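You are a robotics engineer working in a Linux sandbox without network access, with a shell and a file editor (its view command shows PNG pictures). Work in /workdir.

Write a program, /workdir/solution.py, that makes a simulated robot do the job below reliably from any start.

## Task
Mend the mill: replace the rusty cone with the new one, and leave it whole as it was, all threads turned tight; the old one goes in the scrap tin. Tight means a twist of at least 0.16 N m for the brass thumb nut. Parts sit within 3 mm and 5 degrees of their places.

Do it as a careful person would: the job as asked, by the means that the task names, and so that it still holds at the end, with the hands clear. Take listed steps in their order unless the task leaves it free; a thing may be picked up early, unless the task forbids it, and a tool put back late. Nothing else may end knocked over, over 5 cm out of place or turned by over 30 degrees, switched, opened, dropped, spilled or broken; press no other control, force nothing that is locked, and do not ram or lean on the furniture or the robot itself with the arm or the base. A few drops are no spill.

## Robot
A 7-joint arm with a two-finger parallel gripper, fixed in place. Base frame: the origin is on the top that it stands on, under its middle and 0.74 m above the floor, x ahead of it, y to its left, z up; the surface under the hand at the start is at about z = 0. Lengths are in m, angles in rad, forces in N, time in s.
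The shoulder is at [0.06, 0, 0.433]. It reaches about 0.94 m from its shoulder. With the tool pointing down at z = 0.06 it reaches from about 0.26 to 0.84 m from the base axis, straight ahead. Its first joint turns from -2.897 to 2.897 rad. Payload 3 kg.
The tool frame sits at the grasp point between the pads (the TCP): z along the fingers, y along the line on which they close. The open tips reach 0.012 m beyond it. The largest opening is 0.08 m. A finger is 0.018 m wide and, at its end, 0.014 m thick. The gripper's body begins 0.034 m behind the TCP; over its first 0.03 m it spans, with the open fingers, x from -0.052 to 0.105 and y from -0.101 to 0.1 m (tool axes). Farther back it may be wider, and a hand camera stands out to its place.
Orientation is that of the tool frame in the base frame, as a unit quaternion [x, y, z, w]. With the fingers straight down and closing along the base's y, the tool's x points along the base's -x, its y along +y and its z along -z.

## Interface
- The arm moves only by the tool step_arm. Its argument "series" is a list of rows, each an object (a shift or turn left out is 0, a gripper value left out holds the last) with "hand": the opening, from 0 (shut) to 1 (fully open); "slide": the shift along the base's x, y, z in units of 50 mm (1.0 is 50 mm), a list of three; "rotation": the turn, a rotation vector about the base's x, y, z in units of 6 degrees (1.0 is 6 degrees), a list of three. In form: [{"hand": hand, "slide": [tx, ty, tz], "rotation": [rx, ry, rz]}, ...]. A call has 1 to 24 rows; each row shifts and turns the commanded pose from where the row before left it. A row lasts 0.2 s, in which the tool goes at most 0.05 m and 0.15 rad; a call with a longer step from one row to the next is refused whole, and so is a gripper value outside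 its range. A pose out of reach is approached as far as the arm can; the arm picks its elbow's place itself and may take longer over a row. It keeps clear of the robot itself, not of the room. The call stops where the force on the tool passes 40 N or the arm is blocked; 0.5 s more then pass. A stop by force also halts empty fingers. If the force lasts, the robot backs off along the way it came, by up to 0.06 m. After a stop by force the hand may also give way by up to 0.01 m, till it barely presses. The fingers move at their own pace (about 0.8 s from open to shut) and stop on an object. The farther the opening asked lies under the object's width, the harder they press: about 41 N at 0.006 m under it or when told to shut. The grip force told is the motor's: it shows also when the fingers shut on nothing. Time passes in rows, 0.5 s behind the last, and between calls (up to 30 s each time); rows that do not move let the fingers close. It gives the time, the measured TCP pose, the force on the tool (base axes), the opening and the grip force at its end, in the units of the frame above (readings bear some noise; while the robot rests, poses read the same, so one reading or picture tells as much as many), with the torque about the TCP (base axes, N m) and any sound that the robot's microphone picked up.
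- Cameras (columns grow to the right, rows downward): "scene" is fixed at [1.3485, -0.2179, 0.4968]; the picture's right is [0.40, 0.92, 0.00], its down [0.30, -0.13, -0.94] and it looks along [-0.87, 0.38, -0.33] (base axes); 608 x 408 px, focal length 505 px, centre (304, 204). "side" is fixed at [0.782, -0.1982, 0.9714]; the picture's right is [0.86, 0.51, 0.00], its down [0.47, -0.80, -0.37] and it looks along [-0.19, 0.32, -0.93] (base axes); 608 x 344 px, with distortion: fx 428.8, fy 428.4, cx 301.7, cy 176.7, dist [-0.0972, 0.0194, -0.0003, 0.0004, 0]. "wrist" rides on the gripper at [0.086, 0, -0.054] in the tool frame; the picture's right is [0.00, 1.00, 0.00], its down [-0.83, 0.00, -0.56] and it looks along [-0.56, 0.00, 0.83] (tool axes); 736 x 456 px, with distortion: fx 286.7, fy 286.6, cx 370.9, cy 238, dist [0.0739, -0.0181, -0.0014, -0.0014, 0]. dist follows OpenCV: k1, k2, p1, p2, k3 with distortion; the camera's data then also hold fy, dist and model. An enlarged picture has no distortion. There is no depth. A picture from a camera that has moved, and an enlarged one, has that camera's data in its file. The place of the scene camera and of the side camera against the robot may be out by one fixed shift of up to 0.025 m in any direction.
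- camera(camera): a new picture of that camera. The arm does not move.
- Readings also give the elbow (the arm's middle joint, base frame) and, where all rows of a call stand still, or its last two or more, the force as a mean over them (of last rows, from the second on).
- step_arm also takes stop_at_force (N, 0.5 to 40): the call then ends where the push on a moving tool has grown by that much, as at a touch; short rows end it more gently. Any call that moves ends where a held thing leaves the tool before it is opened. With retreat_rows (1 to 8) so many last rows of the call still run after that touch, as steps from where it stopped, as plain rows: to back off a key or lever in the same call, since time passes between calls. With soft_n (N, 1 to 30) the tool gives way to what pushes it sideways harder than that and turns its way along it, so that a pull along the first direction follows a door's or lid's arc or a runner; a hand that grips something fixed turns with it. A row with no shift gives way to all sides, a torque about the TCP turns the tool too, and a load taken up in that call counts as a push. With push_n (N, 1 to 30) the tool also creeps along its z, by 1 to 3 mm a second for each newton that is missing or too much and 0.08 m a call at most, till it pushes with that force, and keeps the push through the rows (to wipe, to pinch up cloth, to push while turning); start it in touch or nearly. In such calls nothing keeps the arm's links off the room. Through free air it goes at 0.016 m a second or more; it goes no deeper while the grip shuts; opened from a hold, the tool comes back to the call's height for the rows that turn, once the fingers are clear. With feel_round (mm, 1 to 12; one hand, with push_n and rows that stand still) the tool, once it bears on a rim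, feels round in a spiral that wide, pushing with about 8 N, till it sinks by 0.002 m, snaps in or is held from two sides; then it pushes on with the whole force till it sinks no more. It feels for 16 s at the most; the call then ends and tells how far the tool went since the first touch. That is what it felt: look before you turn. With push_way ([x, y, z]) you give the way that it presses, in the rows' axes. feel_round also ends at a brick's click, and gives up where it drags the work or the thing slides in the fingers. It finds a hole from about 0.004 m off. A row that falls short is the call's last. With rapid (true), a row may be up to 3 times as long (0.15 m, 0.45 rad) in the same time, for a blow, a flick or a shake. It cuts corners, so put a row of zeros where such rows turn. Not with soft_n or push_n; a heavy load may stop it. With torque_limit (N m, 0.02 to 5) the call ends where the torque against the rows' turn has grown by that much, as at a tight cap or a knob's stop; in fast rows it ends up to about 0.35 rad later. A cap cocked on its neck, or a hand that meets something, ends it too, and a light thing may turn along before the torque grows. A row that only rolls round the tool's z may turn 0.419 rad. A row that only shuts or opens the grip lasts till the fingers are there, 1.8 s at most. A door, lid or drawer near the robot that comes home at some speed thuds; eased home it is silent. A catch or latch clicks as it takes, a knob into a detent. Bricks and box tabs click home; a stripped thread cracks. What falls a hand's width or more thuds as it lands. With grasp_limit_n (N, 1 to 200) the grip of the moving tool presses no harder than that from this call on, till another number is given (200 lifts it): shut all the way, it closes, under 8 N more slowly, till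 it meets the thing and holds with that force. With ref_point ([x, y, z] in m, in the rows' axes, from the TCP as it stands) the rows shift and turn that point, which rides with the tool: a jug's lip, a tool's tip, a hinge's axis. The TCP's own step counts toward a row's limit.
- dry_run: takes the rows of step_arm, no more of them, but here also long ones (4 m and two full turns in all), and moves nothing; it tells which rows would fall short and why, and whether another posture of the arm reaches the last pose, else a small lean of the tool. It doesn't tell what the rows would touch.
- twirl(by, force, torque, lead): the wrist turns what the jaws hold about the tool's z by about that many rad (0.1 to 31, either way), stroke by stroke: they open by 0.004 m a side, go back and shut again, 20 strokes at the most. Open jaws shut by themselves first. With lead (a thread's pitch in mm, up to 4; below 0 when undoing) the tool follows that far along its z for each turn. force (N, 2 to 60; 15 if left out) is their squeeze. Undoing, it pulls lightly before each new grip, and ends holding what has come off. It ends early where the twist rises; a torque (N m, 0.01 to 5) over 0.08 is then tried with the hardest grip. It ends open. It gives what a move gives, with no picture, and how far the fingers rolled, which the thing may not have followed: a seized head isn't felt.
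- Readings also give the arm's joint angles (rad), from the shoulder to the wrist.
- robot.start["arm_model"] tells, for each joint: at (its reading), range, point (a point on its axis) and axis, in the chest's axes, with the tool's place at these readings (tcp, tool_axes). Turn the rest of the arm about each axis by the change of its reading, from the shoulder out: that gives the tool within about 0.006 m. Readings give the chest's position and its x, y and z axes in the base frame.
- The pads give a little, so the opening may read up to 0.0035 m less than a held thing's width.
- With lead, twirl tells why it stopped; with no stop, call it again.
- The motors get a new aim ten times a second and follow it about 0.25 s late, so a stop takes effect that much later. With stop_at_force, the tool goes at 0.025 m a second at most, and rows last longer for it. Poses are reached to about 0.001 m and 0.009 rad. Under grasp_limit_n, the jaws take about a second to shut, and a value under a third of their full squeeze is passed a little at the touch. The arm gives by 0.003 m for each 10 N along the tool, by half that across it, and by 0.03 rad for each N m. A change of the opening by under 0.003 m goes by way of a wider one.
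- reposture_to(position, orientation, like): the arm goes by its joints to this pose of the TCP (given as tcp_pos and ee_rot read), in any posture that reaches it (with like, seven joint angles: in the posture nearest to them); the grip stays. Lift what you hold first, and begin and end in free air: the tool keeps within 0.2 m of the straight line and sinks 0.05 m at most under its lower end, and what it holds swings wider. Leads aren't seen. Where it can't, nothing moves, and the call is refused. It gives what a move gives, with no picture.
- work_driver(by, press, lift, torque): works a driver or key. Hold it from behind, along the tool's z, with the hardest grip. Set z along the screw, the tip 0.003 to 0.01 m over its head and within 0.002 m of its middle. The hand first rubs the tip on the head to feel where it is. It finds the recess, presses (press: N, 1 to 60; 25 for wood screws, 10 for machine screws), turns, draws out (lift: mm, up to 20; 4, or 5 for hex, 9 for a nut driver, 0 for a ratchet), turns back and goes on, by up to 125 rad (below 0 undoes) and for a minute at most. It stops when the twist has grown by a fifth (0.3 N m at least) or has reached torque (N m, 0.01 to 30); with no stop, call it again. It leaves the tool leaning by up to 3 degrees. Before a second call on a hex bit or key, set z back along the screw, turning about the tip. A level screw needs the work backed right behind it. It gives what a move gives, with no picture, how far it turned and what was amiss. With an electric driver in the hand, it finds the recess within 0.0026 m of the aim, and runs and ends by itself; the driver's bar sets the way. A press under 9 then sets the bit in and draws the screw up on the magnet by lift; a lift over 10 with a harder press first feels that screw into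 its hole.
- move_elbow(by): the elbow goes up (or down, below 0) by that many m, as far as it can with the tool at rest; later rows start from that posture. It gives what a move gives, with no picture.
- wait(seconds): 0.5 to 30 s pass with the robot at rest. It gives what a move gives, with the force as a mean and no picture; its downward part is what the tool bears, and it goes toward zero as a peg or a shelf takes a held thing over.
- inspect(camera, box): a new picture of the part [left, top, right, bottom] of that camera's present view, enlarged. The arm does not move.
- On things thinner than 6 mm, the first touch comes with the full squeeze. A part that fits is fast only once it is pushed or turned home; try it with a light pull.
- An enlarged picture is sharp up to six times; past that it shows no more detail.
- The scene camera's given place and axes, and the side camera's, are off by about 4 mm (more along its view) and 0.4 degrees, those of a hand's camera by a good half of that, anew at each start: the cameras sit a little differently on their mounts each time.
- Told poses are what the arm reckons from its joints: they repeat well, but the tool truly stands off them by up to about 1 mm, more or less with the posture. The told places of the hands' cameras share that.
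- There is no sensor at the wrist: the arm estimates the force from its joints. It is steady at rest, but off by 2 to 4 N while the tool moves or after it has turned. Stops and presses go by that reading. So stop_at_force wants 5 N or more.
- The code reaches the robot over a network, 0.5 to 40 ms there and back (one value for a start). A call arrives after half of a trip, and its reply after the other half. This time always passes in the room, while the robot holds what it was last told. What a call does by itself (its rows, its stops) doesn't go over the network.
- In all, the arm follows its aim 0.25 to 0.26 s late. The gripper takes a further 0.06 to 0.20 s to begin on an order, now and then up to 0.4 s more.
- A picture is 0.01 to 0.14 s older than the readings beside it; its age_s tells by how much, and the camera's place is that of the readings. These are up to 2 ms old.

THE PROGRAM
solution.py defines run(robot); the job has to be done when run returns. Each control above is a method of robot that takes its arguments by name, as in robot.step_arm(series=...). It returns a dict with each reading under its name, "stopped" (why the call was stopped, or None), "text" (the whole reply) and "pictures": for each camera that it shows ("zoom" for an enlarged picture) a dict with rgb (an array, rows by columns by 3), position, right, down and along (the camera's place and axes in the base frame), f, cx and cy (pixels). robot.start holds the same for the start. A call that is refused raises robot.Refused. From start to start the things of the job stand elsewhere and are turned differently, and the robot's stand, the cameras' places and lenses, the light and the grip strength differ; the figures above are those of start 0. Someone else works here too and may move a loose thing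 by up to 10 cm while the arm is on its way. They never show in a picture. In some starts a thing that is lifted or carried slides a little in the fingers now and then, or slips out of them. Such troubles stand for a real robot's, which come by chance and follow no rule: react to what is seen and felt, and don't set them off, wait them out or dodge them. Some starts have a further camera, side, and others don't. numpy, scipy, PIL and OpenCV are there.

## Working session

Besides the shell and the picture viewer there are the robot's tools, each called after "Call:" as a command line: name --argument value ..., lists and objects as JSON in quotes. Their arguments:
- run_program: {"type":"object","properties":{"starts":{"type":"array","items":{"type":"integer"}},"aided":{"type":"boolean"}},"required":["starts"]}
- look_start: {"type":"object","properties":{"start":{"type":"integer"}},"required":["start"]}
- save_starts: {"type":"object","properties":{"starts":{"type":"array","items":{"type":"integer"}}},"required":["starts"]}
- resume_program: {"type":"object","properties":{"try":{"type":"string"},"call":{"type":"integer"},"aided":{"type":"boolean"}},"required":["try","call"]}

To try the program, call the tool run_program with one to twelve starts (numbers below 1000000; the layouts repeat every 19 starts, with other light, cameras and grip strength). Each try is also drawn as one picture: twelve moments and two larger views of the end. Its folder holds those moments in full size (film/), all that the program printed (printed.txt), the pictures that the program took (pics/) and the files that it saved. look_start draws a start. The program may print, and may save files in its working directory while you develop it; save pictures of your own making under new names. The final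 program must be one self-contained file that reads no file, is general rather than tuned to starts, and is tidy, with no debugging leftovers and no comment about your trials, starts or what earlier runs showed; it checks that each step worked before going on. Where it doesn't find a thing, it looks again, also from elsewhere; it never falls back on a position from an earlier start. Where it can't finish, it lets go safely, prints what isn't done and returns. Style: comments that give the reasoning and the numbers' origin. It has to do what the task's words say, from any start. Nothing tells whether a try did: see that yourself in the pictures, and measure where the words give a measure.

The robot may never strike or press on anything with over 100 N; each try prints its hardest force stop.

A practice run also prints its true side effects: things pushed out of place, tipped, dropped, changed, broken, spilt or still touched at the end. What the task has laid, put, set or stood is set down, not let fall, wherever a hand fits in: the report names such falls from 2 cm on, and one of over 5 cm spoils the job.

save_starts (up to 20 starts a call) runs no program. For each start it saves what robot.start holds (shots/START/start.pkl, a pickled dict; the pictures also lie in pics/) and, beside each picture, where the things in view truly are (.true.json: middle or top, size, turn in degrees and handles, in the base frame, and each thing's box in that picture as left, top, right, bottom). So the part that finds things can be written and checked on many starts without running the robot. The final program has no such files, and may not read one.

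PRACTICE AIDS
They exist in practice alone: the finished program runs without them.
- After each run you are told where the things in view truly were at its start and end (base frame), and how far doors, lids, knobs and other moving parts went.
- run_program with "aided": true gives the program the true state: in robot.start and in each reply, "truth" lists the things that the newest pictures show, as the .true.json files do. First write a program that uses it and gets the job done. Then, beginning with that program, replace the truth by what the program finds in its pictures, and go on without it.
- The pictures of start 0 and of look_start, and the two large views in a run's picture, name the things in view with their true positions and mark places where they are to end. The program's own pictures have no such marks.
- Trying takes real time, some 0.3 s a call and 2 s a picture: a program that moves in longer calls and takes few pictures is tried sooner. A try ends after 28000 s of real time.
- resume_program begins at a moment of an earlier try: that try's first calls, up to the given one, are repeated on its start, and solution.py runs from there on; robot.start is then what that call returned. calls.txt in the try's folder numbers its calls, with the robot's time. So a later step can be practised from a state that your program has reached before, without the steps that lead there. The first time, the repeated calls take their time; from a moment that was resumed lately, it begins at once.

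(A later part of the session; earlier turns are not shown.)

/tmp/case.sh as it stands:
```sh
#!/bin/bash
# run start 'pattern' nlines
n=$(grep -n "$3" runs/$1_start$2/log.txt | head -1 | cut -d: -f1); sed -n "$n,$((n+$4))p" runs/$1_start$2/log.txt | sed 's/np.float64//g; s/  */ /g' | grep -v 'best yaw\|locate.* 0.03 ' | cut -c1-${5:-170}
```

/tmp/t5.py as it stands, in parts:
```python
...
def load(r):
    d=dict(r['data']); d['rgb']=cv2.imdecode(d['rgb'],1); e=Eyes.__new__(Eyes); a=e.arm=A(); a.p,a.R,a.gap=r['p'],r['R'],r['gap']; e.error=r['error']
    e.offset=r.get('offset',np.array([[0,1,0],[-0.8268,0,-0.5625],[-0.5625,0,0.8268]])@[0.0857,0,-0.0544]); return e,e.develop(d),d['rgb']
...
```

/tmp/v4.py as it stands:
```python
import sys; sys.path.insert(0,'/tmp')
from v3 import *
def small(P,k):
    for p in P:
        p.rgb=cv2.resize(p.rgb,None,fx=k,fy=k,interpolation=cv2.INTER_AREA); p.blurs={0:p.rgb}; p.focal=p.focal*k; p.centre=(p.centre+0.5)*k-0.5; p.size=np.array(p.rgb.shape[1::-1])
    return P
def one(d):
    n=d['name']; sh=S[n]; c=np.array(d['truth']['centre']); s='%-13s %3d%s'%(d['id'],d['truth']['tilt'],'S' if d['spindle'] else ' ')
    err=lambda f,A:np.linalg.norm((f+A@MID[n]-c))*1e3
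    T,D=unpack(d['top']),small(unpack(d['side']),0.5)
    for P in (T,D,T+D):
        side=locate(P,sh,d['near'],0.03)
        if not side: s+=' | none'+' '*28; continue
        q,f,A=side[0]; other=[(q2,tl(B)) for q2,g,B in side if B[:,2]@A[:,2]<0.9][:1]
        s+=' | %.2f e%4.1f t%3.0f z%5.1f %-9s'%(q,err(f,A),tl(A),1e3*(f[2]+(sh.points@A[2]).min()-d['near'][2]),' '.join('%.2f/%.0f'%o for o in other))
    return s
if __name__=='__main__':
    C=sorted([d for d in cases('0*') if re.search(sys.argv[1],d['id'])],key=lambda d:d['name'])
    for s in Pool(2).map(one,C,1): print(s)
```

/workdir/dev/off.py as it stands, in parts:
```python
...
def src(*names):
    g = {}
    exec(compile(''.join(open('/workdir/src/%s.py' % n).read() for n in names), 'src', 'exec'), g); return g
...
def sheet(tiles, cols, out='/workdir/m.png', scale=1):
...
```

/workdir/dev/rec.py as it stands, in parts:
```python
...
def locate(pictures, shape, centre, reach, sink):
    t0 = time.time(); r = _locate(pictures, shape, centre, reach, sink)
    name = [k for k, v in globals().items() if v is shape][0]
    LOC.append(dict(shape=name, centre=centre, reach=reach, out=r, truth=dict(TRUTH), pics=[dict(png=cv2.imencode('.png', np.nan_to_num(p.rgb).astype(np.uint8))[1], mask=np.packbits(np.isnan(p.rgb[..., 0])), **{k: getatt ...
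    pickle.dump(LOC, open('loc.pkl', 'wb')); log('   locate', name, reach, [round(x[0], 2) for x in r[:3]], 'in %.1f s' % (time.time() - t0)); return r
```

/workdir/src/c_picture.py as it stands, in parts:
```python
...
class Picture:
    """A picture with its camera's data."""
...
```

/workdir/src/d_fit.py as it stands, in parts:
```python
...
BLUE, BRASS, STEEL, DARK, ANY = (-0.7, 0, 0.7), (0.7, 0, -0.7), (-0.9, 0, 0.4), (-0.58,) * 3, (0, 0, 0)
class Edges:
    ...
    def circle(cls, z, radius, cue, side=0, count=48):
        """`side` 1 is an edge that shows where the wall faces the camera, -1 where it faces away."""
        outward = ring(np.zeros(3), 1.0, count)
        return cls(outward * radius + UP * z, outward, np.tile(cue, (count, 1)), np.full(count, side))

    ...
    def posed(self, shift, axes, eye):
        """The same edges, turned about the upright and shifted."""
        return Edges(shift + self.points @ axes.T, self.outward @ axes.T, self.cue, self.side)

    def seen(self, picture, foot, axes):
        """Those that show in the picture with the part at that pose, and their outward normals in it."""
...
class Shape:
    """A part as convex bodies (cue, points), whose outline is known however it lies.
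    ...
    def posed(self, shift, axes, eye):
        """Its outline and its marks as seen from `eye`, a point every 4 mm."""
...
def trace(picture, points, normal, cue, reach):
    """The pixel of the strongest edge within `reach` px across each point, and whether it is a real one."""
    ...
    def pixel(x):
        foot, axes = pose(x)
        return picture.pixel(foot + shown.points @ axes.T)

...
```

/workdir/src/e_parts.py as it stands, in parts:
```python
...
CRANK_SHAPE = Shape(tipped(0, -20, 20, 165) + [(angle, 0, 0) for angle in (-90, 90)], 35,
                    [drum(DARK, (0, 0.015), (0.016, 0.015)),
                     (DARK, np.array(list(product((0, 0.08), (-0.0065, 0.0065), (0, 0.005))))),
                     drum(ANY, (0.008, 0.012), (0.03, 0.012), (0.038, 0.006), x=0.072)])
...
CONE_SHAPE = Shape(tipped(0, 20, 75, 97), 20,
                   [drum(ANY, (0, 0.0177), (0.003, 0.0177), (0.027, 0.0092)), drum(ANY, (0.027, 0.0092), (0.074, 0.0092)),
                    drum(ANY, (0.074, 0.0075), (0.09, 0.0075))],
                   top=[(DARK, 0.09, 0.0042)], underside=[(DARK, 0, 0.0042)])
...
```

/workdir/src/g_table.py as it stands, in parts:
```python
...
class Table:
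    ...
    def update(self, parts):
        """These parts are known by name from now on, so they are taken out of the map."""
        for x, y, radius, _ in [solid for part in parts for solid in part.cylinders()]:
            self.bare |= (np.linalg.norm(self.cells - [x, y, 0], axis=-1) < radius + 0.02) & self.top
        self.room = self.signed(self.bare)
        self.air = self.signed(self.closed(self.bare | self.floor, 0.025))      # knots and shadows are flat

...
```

```bash
cd /workdir && echo == crank19; /tmp/case.sh 039 19 'crank way fell' 14; echo == nut29; /tmp/case.sh 039 29 'nut way fell' 16; echo == lid29; /tmp/case.sh 039 29 'lid plate fell' 22; echo == lid34; /tmp/case.sh 039 34 'lid plate fell' 40 | grep -v '#' 
```

```text
== crank19
DROPTEST crank way fell at [ 0.188 -0.01 0.01 ] tilt 163 z [-0.023, 0.043]
DROP [0.5496 0.1204 0.2455] yaw 0.3 F [1.2, 1.2, -1.2] gap 0.0372 q [ 0. 0.2 0.2 2.4 -0.1 0.6 0.3] t 305.1 
 pose crank [0.55 0.1204 0.157 ] tilt 0
 TRUE mill crank [0.738, 0.11, 0.01] -172.0 163 [-0.023, 0.043]
 # rusty cone MOVED [0.55 0.12 0.128] by [0. 0. 0.] yaw -22 tilt 0 t 328.5 tcp [0.5503 0.1208 0.1718] gap 0.0129
width [0.5503 0.1208 0.1718] yaw 69.0 F [1.5, 2.5, 1.4] gap 0.0129 q [ 0.1 0.4 0.1 2.4 -0.1 0.4 -0.9] t 328.5 
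pick crank -> False t 329.6 real 286
 locate CRANK_SHAPE 0.15 [(0.49), (0.43), (0.38)] in 6.2 s
 close look crank [0.6639 0.1032 0. ] [(0.33), (0.29), (0.27)]
 locate CRANK_SHAPE 0.15 [(0.61), (0.58), (0.57)] in 6.5 s
 close look crank [0.5525 0.2969 0. ] [(0.5), (0.41), (0.4)]
== nut29
DROPTEST nut way fell at [-0.042 -0.069 0.014] tilt 55 z [-0.007, 0.035]
DROP [ 0.2674 -0.3337 0.2461] yaw 107.6 F [3.3, 1.2, 2.5] gap 0.0366 q [-0.5 -0.1 -0.5 2.7 -0.1 0.5 -2.8] t 168.5 
 locate NUT_SHAPE 0.15 [(0.92), (0.92), (0.54)] in 1.1 s
 close look nut [ 0.291 -0.301 0. ] [(0.87), (0.86), (0.86)]
 pose nut [ 0.2953 -0.2968 0.0102] tilt 59
 TRUE brass thumb nut [0.29, -0.302, 0.014] 159.0 55 [-0.007, 0.035]
rescue nut -> False t 202.9 real 166
 close look nut [ 0.291 -0.301 0. ] [(0.84), (0.83), (0.83)]
 pose nut [ 0.2954 -0.2968 0.0101] tilt 60
 TRUE brass thumb nut [0.29, -0.302, 0.014] 159.0 55 [-0.007, 0.035]
rescue nut -> False t 230.3 real 187
 close look nut [ 0.2874 -0.3082 0. ] [(0.85), (0.85), (0.84)]
 pose nut [ 0.2953 -0.2968 0.0101] tilt 59
 TRUE brass thumb nut [0.29, -0.302, 0.014] 159.0 55 [-0.007, 0.035]
== lid29
DROPTEST lid plate fell at [-0.173 -0.079 0.012] tilt 180 z [0.0, 0.023]
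DROP [ 0.2575 -0.3038 0.1823] yaw -92.4 F [1.5, 2.7, 0.8] gap 0.0432 q [-0.8 0.1 -0.2 2.8 0.1 0.2 0.6] t 1052.0 
 locate LID_SHAPE 0.15 [(0.78), (0.78), (0.74)] in 6.7 s
 close look lid [ 0.16 -0.3117 0. ] [(0.73), (0.72), (0.63)]
 pose lid [ 0.1599 -0.312 0.0233] tilt 180
 TRUE hopper lid [0.159, -0.312, 0.012] 172.0 180 [0.0, 0.023]
 askew lid yaw, lean, last [ 89.1319 -37.5 67.5 ] [ 0.1969 -0.3126 0.0308] [ 0.0073 -0.037 0.0408]
parking_place -> (array([ 0.1674, -0.3232, 0. ]), (-0.5387491369671311)) t 1087.5 real 871
 # hopper lid MOVED [ 0.163 -0.313 0.016] by [ 0.004 -0.001 0.004] yaw 173 tilt 160 t 1120.8 tcp [ 0.1953 -0.3125 0.0293] gap 0.0
width [ 0.1953 -0.3125 0.0293] yaw 89.1 F [0.4, 1.0, -0.1] gap 0.0 q [-1.1 0.7 -0.1 2.3 0.4 0.8 -3.1] t 1120.8 
 # hopper lid MOVED [ 0.156 -0.313 0.015] by [-0.007 0. -0.001] yaw 172 tilt 165 t 1121.9 tcp [ 0.1958 -0.3128 0.0296] gap 0.0138
rescue lid -> False t 1121.9 real 887
 # hopper lid MOVED [ 0.153 -0.312 0.012] by [-0.003 0.001 -0.003] yaw 172 tilt 180 t 1124.2 tcp [ 0.1957 -0.3126 0.2987] gap 0.014
 close look lid [ 0.1599 -0.3117 0. ] [(0.57), (0.57), (0.5)]
 pose lid [ 0.1598 -0.3116 0.0215] tilt 176
 TRUE hopper lid [0.153, -0.312, 0.012] 172.0 180 [0.0, 0.023]
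 askew lid yaw, lean, last [-120.0432 60. -42.5 ] [ 0.1279 -0.2929 0.029 ] [-0.0073 -0.037 0.0411]
parking_place -> (array([ 0.2424, -0.3832, 0. ]), (-0.0007539788099104605)) t 1139.1 real 904
touched [ 0.1281 -0.2937 0.0307] yaw -120.1 F [1.0, -0.8, 2.1] gap 0.02 q [-1.6 0.8 -0. 2.2 0.5 1.1 0.1] t 1162.5 stopped in row 12: the force on the tool changed by as m
== lid34
DROPTEST lid plate fell at [0.059 0.079 0.019] tilt 11 z [-0.005, 0.043]
DROP [0.4373 0.4151 0.1828] yaw -7.0 F [0.5, 0.3, 0.3] gap 0.0412 q [ 0.8 0.4 0.1 2.2 -0.1 0.5 1. ] t 951.9 
 locate LID_SHAPE 0.15 [(0.89), (0.89), (0.44)] in 7.1 s
 close look lid [0.4332 0.4125 0. ] [(0.82), (0.81), (0.32)]
 pose lid [0.432 0.4112 0.0069] tilt 11
 TRUE hopper lid [0.434, 0.412, 0.019] 8.0 11 [-0.005, 0.043]
 askew lid yaw, lean, last [225.3479 -25. -12.5 ] [0.4352 0.4144 0.0295] [0.0004 0. 0.0237]
parking_place -> (array([0.3897, 0.0927, 0. ]), (2.8858660440455295)) t 985.1 real 856
parking_place -> (array([0.3897, 0.0927, 0. ]), (2.8858660440455295)) t 1015.5 real 871
set_down -> False t 1030.3 real 885
parking_place -> (array([0.4797, 0.6027, 0. ]), (2.8888432114450406)) t 1030.3 real 886
set_down -> False t 1044.8 real 901
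parking_place -> None t 1044.8 real 903
DROPTEST lid plate FAIL Trouble('there is no room to set down the lid') at [0.11 0.268 0.03 ] tilt 32 z [-0.013, 0.074]
```

```bash
cd /workdir && /tmp/case.sh 039 34 'lid plate fell' 60 | grep -A14 'askew' | cut -c1-200 | head -24; echo; /tmp/case.sh 039 29 'lid plate fell' 75 200 | tail -n +19 | grep -v 'locate\|close look' | head -40
```

```text
 askew lid yaw, lean, last [225.3479 -25. -12.5 ] [0.4352 0.4144 0.0295] [0.0004 0. 0.0237]
parking_place -> (array([0.3897, 0.0927, 0. ]), (2.8858660440455295)) t 985.1 real 856
parking_place -> (array([0.3897, 0.0927, 0. ]), (2.8858660440455295)) t 1015.5 real 871
 # hopper lid HELD [0.006 0.0008 0.0123] yaw 132 tilt 23 t 1020.2
 # hopper lid SLID [0.006 0.0008 0.0121] by [-0. -0. -0.0002] yaw 123 tilt 48 t 1021.9 tcp [0.4343 0.4142 0.2441] gap 0.0291
 # hopper lid SLID [0.0063 0.0005 0.0124] by [ 0.0004 -0.0003 0.0003] yaw 128 tilt 36 t 1026.2 tcp [0.3887 0.0933 0.2435] gap 0.0291
set_down -> False t 1030.3 real 885
parking_place -> (array([0.4797, 0.6027, 0. ]), (2.8888432114450406)) t 1030.3 real 886
 # hopper lid SLID [0.0087 0.0008 0.0148] by [0.0023 0.0003 0.0023] yaw 130 tilt 33 t 1039.9 tcp [0.4791 0.603 0.3283] gap 0.0291
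set_down -> False t 1044.8 real 901
parking_place -> None t 1044.8 real 903
DROPTEST lid plate FAIL Trouble('there is no room to set down the lid') at [0.11 0.268 0.03 ] tilt 32 z [-0.013, 0.074]
parking_place -> None t 1044.8 real 908
 # hopper lid free [0.491 0.602 0.012] yaw -59 tilt 0 t 1051.4
pick hopper -> True t 1075.5 real 921
--
 askew hopper yaw, lean, last [-60.4673 5. 30. ] [0.3277 0.3281 0.1494] [ 0.0023 -0.0425 0.0478]
parking_place -> (array([0.2097, 0.2427, 0. ]), (0.5154421427191651)) t 1103.0 real 948
parking_place -> (array([0.2097, 0.2427, 0. ]), (0.5154421427191651)) t 1123.2 real 958

touched [ 0.1281 -0.2937 0.0307] yaw -120.1 F [1.0, -0.8, 2.1] gap 0.02 q [-1.6 0.8 -0. 2.2 0.5 1.1 0.1] t 1162.5 stopped in row 12: the force on the tool changed by as much 
 # hopper lid MOVED [ 0.16 -0.313 0.014] by [ 0.007 -0.001 0.002] yaw 174 tilt 173 t 1165.1 tcp [ 0.1278 -0.2926 0.032 ] gap 0.0018
width [ 0.1278 -0.2926 0.032 ] yaw -120.1 F [-0.1, -1.1, 1.6] gap 0.0018 q [-1.6 0.8 -0. 2.2 0.5 1.1 0.1] t 1165.1 
 # hopper lid MOVED [ 0.16 -0.314 0.012] by [ 0. -0.001 -0.002] yaw 174 tilt 180 t 1166.0 tcp [ 0.1278 -0.2926 0.032 ] gap 0.0138
rescue lid -> False t 1166.0 real 916
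 pose lid [ 0.1602 -0.312 0.0237] tilt 180
 TRUE hopper lid [0.16, -0.314, 0.012] 174.0 180 [0.0, 0.023]
 askew lid yaw, lean, last [ 87.9573 -37.5 67.5 ] [ 0.1972 -0.3133 0.0312] [ 0.0072 -0.037 0.0406]
parking_place -> (array([ 0.1674, -0.3232, 0. ]), (-0.5592506375441024)) t 1190.7 real 935
 # hopper lid MOVED [ 0.159 -0.314 0.013] by [-0.001 0. 0.001] yaw 177 tilt 173 t 1223.8 tcp [ 0.1966 -0.3128 0.0311] gap 0.0021
parking_place -> (array([ 0.1674, -0.3232, 0. ]), (-0.5592506375441024)) t 1223.8 real 949
 # hopper lid HELD [0.0137 0.038 0.0133] yaw 91 tilt 174 t 1229.3
 # hopper lid SLID [0.0136 0.0382 0.0123] by [-0.0001 0.0002 -0.001 ] yaw 88 tilt 138 t 1231.4 tcp [ 0.1967 -0.3128 0.3793] gap 0.0021
 # hopper lid SLID [0.0127 0.0381 0.0129] by [-0.0009 -0.0001 0.0006] yaw 85 tilt 71 t 1240.8 tcp [ 0.154 -0.3572 0.3792] gap 0.0021
 # hopper lid free [ 0.168 -0.315 0.038] yaw 40 tilt 48 t 1254.8
set_down -> True t 1254.8 real 972
 # hopper lid MOVED [ 0.19 -0.33 0.04] by [ 0.022 -0.015 0.002] yaw 52 tilt 54 t 1257.1 tcp [ 0.1925 -0.3826 0.0567] gap 0.014
rescue lid -> True t 1257.1 real 973
 # hopper lid MOVED [ 0.198 -0.356 0.348] by [ 0.008 -0.026 0.308] yaw -6 tilt 102 t 1261.9 tcp [ 0.1924 -0.3821 0.3802] gap 0.014
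 # hopper lid MOVED [ 0.06 -0.13 0.012] by [-0.138 0.226 -0.336] yaw -152 tilt 0 t 1265.4 tcp [ 0.1665 -0.3231 0.3807] gap 0.014
 check lid moved [0. 0.] err [ 106.9 -193.4] yaw err 0.0 share 0.00
pick lid -> False t 1269.6 real 981
DROPTEST lid plate FAIL Blocked('the arm cannot reach [ 0.457 -0.047 0.3 at [-0.272 0.103 0.012] tilt 0 z [0.0, 0.023]
DROPTEST hopper way FAIL Blocked('the arm cannot reach [-0.17 -0.005 0.33 at [-0. 0. 0.117] tilt 0 z [0.093, 0.14]
real 1040.065158367157
```

```bash
cd /workdir && cat /tmp/v8.py | head -40; cat > /tmp/v11.py <<'E'
import sys; sys.path.insert(0,'/workdir/dev')
from off import *
G=src('a_head','b_arm','c_picture','d_fit','e_parts','f_eyes'); globals().update(G)
def pics_of(l):
    out=[]
    for d in l['pics']:
        rgb=cv2.imdecode(d['png'],1).astype(np.float32); m=np.unpackbits(d['mask'])[:rgb.shape[0]*rgb.shape[1]].reshape(rgb.shape[:2]).astype(bool); rgb[m]=np.nan
        p=Picture.__new__(Picture); p.rgb=rgb; p.blurs={0:rgb}
        for k in ('position','axes','focal','centre','dist','size'): setattr(p,k,d[k])
        out.append(p)
    return out
def draw(p,shape,foot,axes,half=None):
    im=np.nan_to_num(p.rgb).copy(); c=foot+axes@shape.middle
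    shown,normal=shape.posed(foot-c,axes,p.position-c).seen(p,c,np.eye(3))
    if len(normal)>8:
        px,real=trace(p,c+shown.points,normal,shown.cue,3); q=p.pixel(c+shown.points); good=real&(np.abs(np.sum((q-px)*normal,1))<2)
        for (x,y),g in zip(q,good): cv2.circle(im,(int(round(x)),int(round(y))),1,(0,255,0) if g else (255,0,0),-1)
    if half:
        x,y=np.clip(p.pixel(c).astype(int),half,p.size-half); im=im[y-half:y+half,x-half:x+half]
    return im
if __name__=='__main__':
    L=pickle.load(open('/workdir/runs/039_start19/loc.pkl','rb')); T=[]
    ls=[l for l in L if l['shape']=='CRANK_SHAPE' and l['reach']>0.1]
    print([l['centre'] for l in ls])
    l=ls[1]
    for l in ls[:3]:
        if np.linalg.norm(l['centre'][:2]-[0.738,0.11])<0.15:
            print([(round(s,2),f,round(np.degrees(np.arccos(a[2,2])))) for s,f,a in l['out'][:4]]); T+=[draw(p,CRANK_SHAPE,*l['out'][0][1:]) for p in pics_of(l)]
    ls=[l for l in L if l['shape']=='CONE_SHAPE' and l['reach']<0.1 and l['out'] and l['out'][0][0]>0.54]; l=ls[0]
    T+=[draw(p,CONE_SHAPE,*l['out'][0][1:]) for p in pics_of(l)[3:]]
    sheet(T,3,scale=0.75)
E
python /tmp/v11.py
```

```text
import sys; sys.path.insert(0,'/tmp')
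from v4 import *
def one(d):
    n=d['name']; sh=S[n]; c=np.array(d['truth']['centre']); s='%-13s %3d%s'%(d['id'],d['truth']['tilt'],'S' if d['spindle'] else ' ')
    err=lambda f,A:np.linalg.norm((f+A@MID[n]-c))*1e3
    T,D=unpack(d['top']),small(unpack(d['side']),0.55)
    side=locate(T+D,sh,d['near'],0.03,0.0035)
    if side:
        q,f,A=side[0]; other=[(q2,tl(B)) for q2,g,B in side if B[:,2]@A[:,2]<0.9][:1]
        s+=' | %.2f e%4.1f t%3.0f z%5.1f %-9s'%(q,err(f,A),tl(A),1e3*(f[2]+(sh.points@A[2]).min()-d['near'][2]),' '.join('%.2f/%.0f'%o for o in other))
    if not d['spindle']: s+=' FP '+' '.join('%s %.2f'%(k[:3],max([q for q,_,_ in locate(T+D,v,d['near'],0.03,0.0035)]+[0])) for k,v in list(S.items())[:5] if v is not sh)
    return s
if __name__=='__main__':
    C=sorted([d for d in cases('0*') if re.search(sys.argv[1],d['id'])],key=lambda d:d['name'])
    for s in Pool(2).map(one,C,1): print(s)
[array([0.5496, 0.1204, 0.    ]), array([0.4496, 0.2936, 0.    ]), array([ 0.6496, -0.0528,  0.    ]), array([0.3496, 0.1204, 0.    ])]
```

View /workdir/m.png

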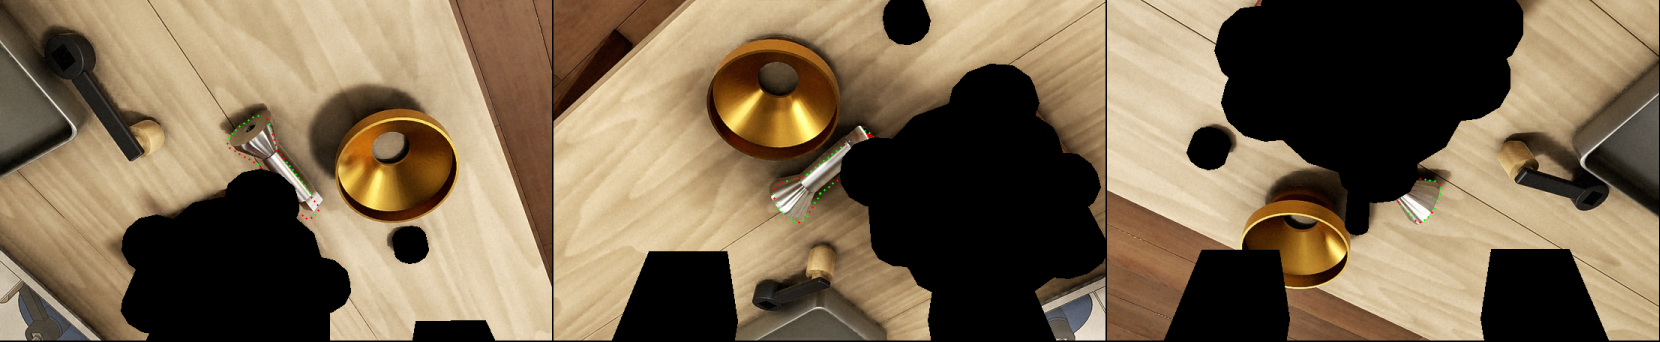

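```bash
cd /workdir && nproc && cat > /tmp/v12.py <<'E'
import sys; sys.path.insert(0,'/tmp')
from v11 import *
from multiprocessing import Pool
def cone(cue):
    return Shape(CONE_SHAPE.tilts,20,[(cue,b) for _,b in CONE_SHAPE.bodies],CONE_SHAPE.marks[1],CONE_SHAPE.marks[-1])
CUES=dict(any=ANY,blue=BLUE,steel=STEEL,dark=DARK,b2=(-1.0,0,1.0),b3=(-0.9,0,1.1))
C=[]
for r in sorted(glob.glob('/workdir/runs/039_start*')):
    for l in pickle.load(open(r+'/loc.pkl','rb')):
        if l['shape']=='CONE_SHAPE' and l['reach']<0.1:
            d={n:np.linalg.norm(np.array(l['truth'][n]['centre'])-l['centre']) for n in ('new cone','rusty cone') if n in l['truth']}
            n=min(d,key=d.get); C.append((n if d[n]<0.035 else 'none',num(r),l))
def one(c):
    n,r,l=c; P=pics_of(l); s='%-10s %d'%(n,r)
    for k in sys.argv[1:]:
        o=locate(P,cone(CUES[k]),l['centre'],0.03,0.0035)
        if o:
            q,f,A=o[0]; s+=' | %s %.2f'%(k,q)
            if n!='none': s+=' e%4.1f t%3.0f'%(1e3*np.linalg.norm(f+A[:,2]*0.045-l['truth'][n]['centre']),np.degrees(np.arccos(A[2,2])))
    return s
C=[c for c in C if c[0]!='none']+[c for c in C if c[0]=='none'][::3]
for s in Pool(2).map(one,sorted(C,key=lambda c:c[:2]),1): print(s)
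E
time python /tmp/v12.py any blue b2 dark
```

```text
2
new cone   19 | any 0.55 e 4.8 t 92 | blue 0.43 e 5.2 t 94 | b2 0.47 e 5.8 t 92 | dark 0.43 e12.2 t101
new cone   19 | any 0.49 e 3.9 t 97 | blue 0.46 e 5.1 t 94 | b2 0.48 e 5.8 t 93 | dark 0.39 e12.3 t 95
new cone   19 | any 0.56 e 5.1 t 92 | blue 0.19 e46.5 t  3 | b2 0.32 e 6.4 t 87 | dark 0.41 e19.6 t 84
new cone   19 | any 0.53 e 4.5 t 93 | blue 0.41 e 4.4 t 94 | b2 0.32 e20.8 t 79 | dark 0.32 e57.7 t 23
new cone   19 | any 0.69 e 4.5 t 93 | blue 0.38 e 5.0 t 94 | b2 0.46 e 4.9 t 93 | dark 0.52 e15.0 t 89
new cone   19 | any 0.68 e 4.6 t 93 | blue 0.29 e23.2 t 70 | b2 0.30 e25.0 t 68 | dark 0.45 e14.5 t 95
new cone   19 | any 0.66 e 4.5 t 93 | blue 0.29 e24.4 t 68 | b2 0.30 e 8.1 t 89 | dark 0.40 e16.9 t 98
new cone   34 | any 0.52 e 4.5 t 99 | b2 0.21 e42.9 t 20 | dark 0.36 e10.5 t 98
none       19 | any 0.40 | blue 0.13 | b2 0.16 | dark 0.40
none       19 | any 0.44 | blue 0.14 | b2 0.21 | dark 0.31
none       19 | any 0.38 | blue 0.23 | b2 0.25 | dark 0.32
none       19 | any 0.43 | b2 0.21 | dark 0.45
none       19 | any 0.45 | blue 0.29 | b2 0.23 | dark 0.38
none       19 | any 0.51 | blue 0.23 | b2 0.26 | dark 0.37
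none       24 | any 0.64 | blue 0.39 | b2 0.41 | dark 0.65
none       34 | any 0.37 | b2 0.16 | dark 0.36
none       34 | any 0.49 | blue 0.07 | b2 0.12 | dark 0.32
none       34 | any 0.38 | b2 0.16 | dark 0.35
none       34 | any 0.48 | blue 0.33 | b2 0.22 | dark 0.40
none       34 | any 0.44 | blue 0.15 | b2 0.23 | dark 0.30
none       34 | any 0.39 | blue 0.25 | b2 0.32 | dark 0.34
rusty cone 24 | any 0.64 e 1.8 t 98 | b2 0.17 e26.3 t 69 | dark 0.55 e 2.0 t 97
rusty cone 24 | any 0.64 e 1.7 t 97 | blue 0.16 e49.5 t 23 | b2 0.18 e49.8 t 23 | dark 0.53 e 1.9 t 97
rusty cone 24 | any 0.65 e 1.5 t 97 | blue 0.20 e74.0 t 21 | b2 0.21 e73.7 t 21 | dark 0.57 e 2.0 t 97
rusty cone 24 | any 0.56 e 1.0 t 97 | blue 0.20 e17.9 t 93 | b2 0.24 e17.7 t 97 | dark 0.48 e 1.3 t 98
rusty cone 24 | any 0.60 e 1.5 t 97 | blue 0.16 e49.9 t 23 | b2 0.22 e21.1 t 96 | dark 0.57 e 1.7 t 97
rusty cone 24 | any 0.63 e 1.5 t 97 | blue 0.17 e49.8 t 23 | b2 0.17 e23.5 t 74 | dark 0.56 e 1.6 t 97
real	2m27.313s
user	4m44.731s
sys	0m0.524s
```

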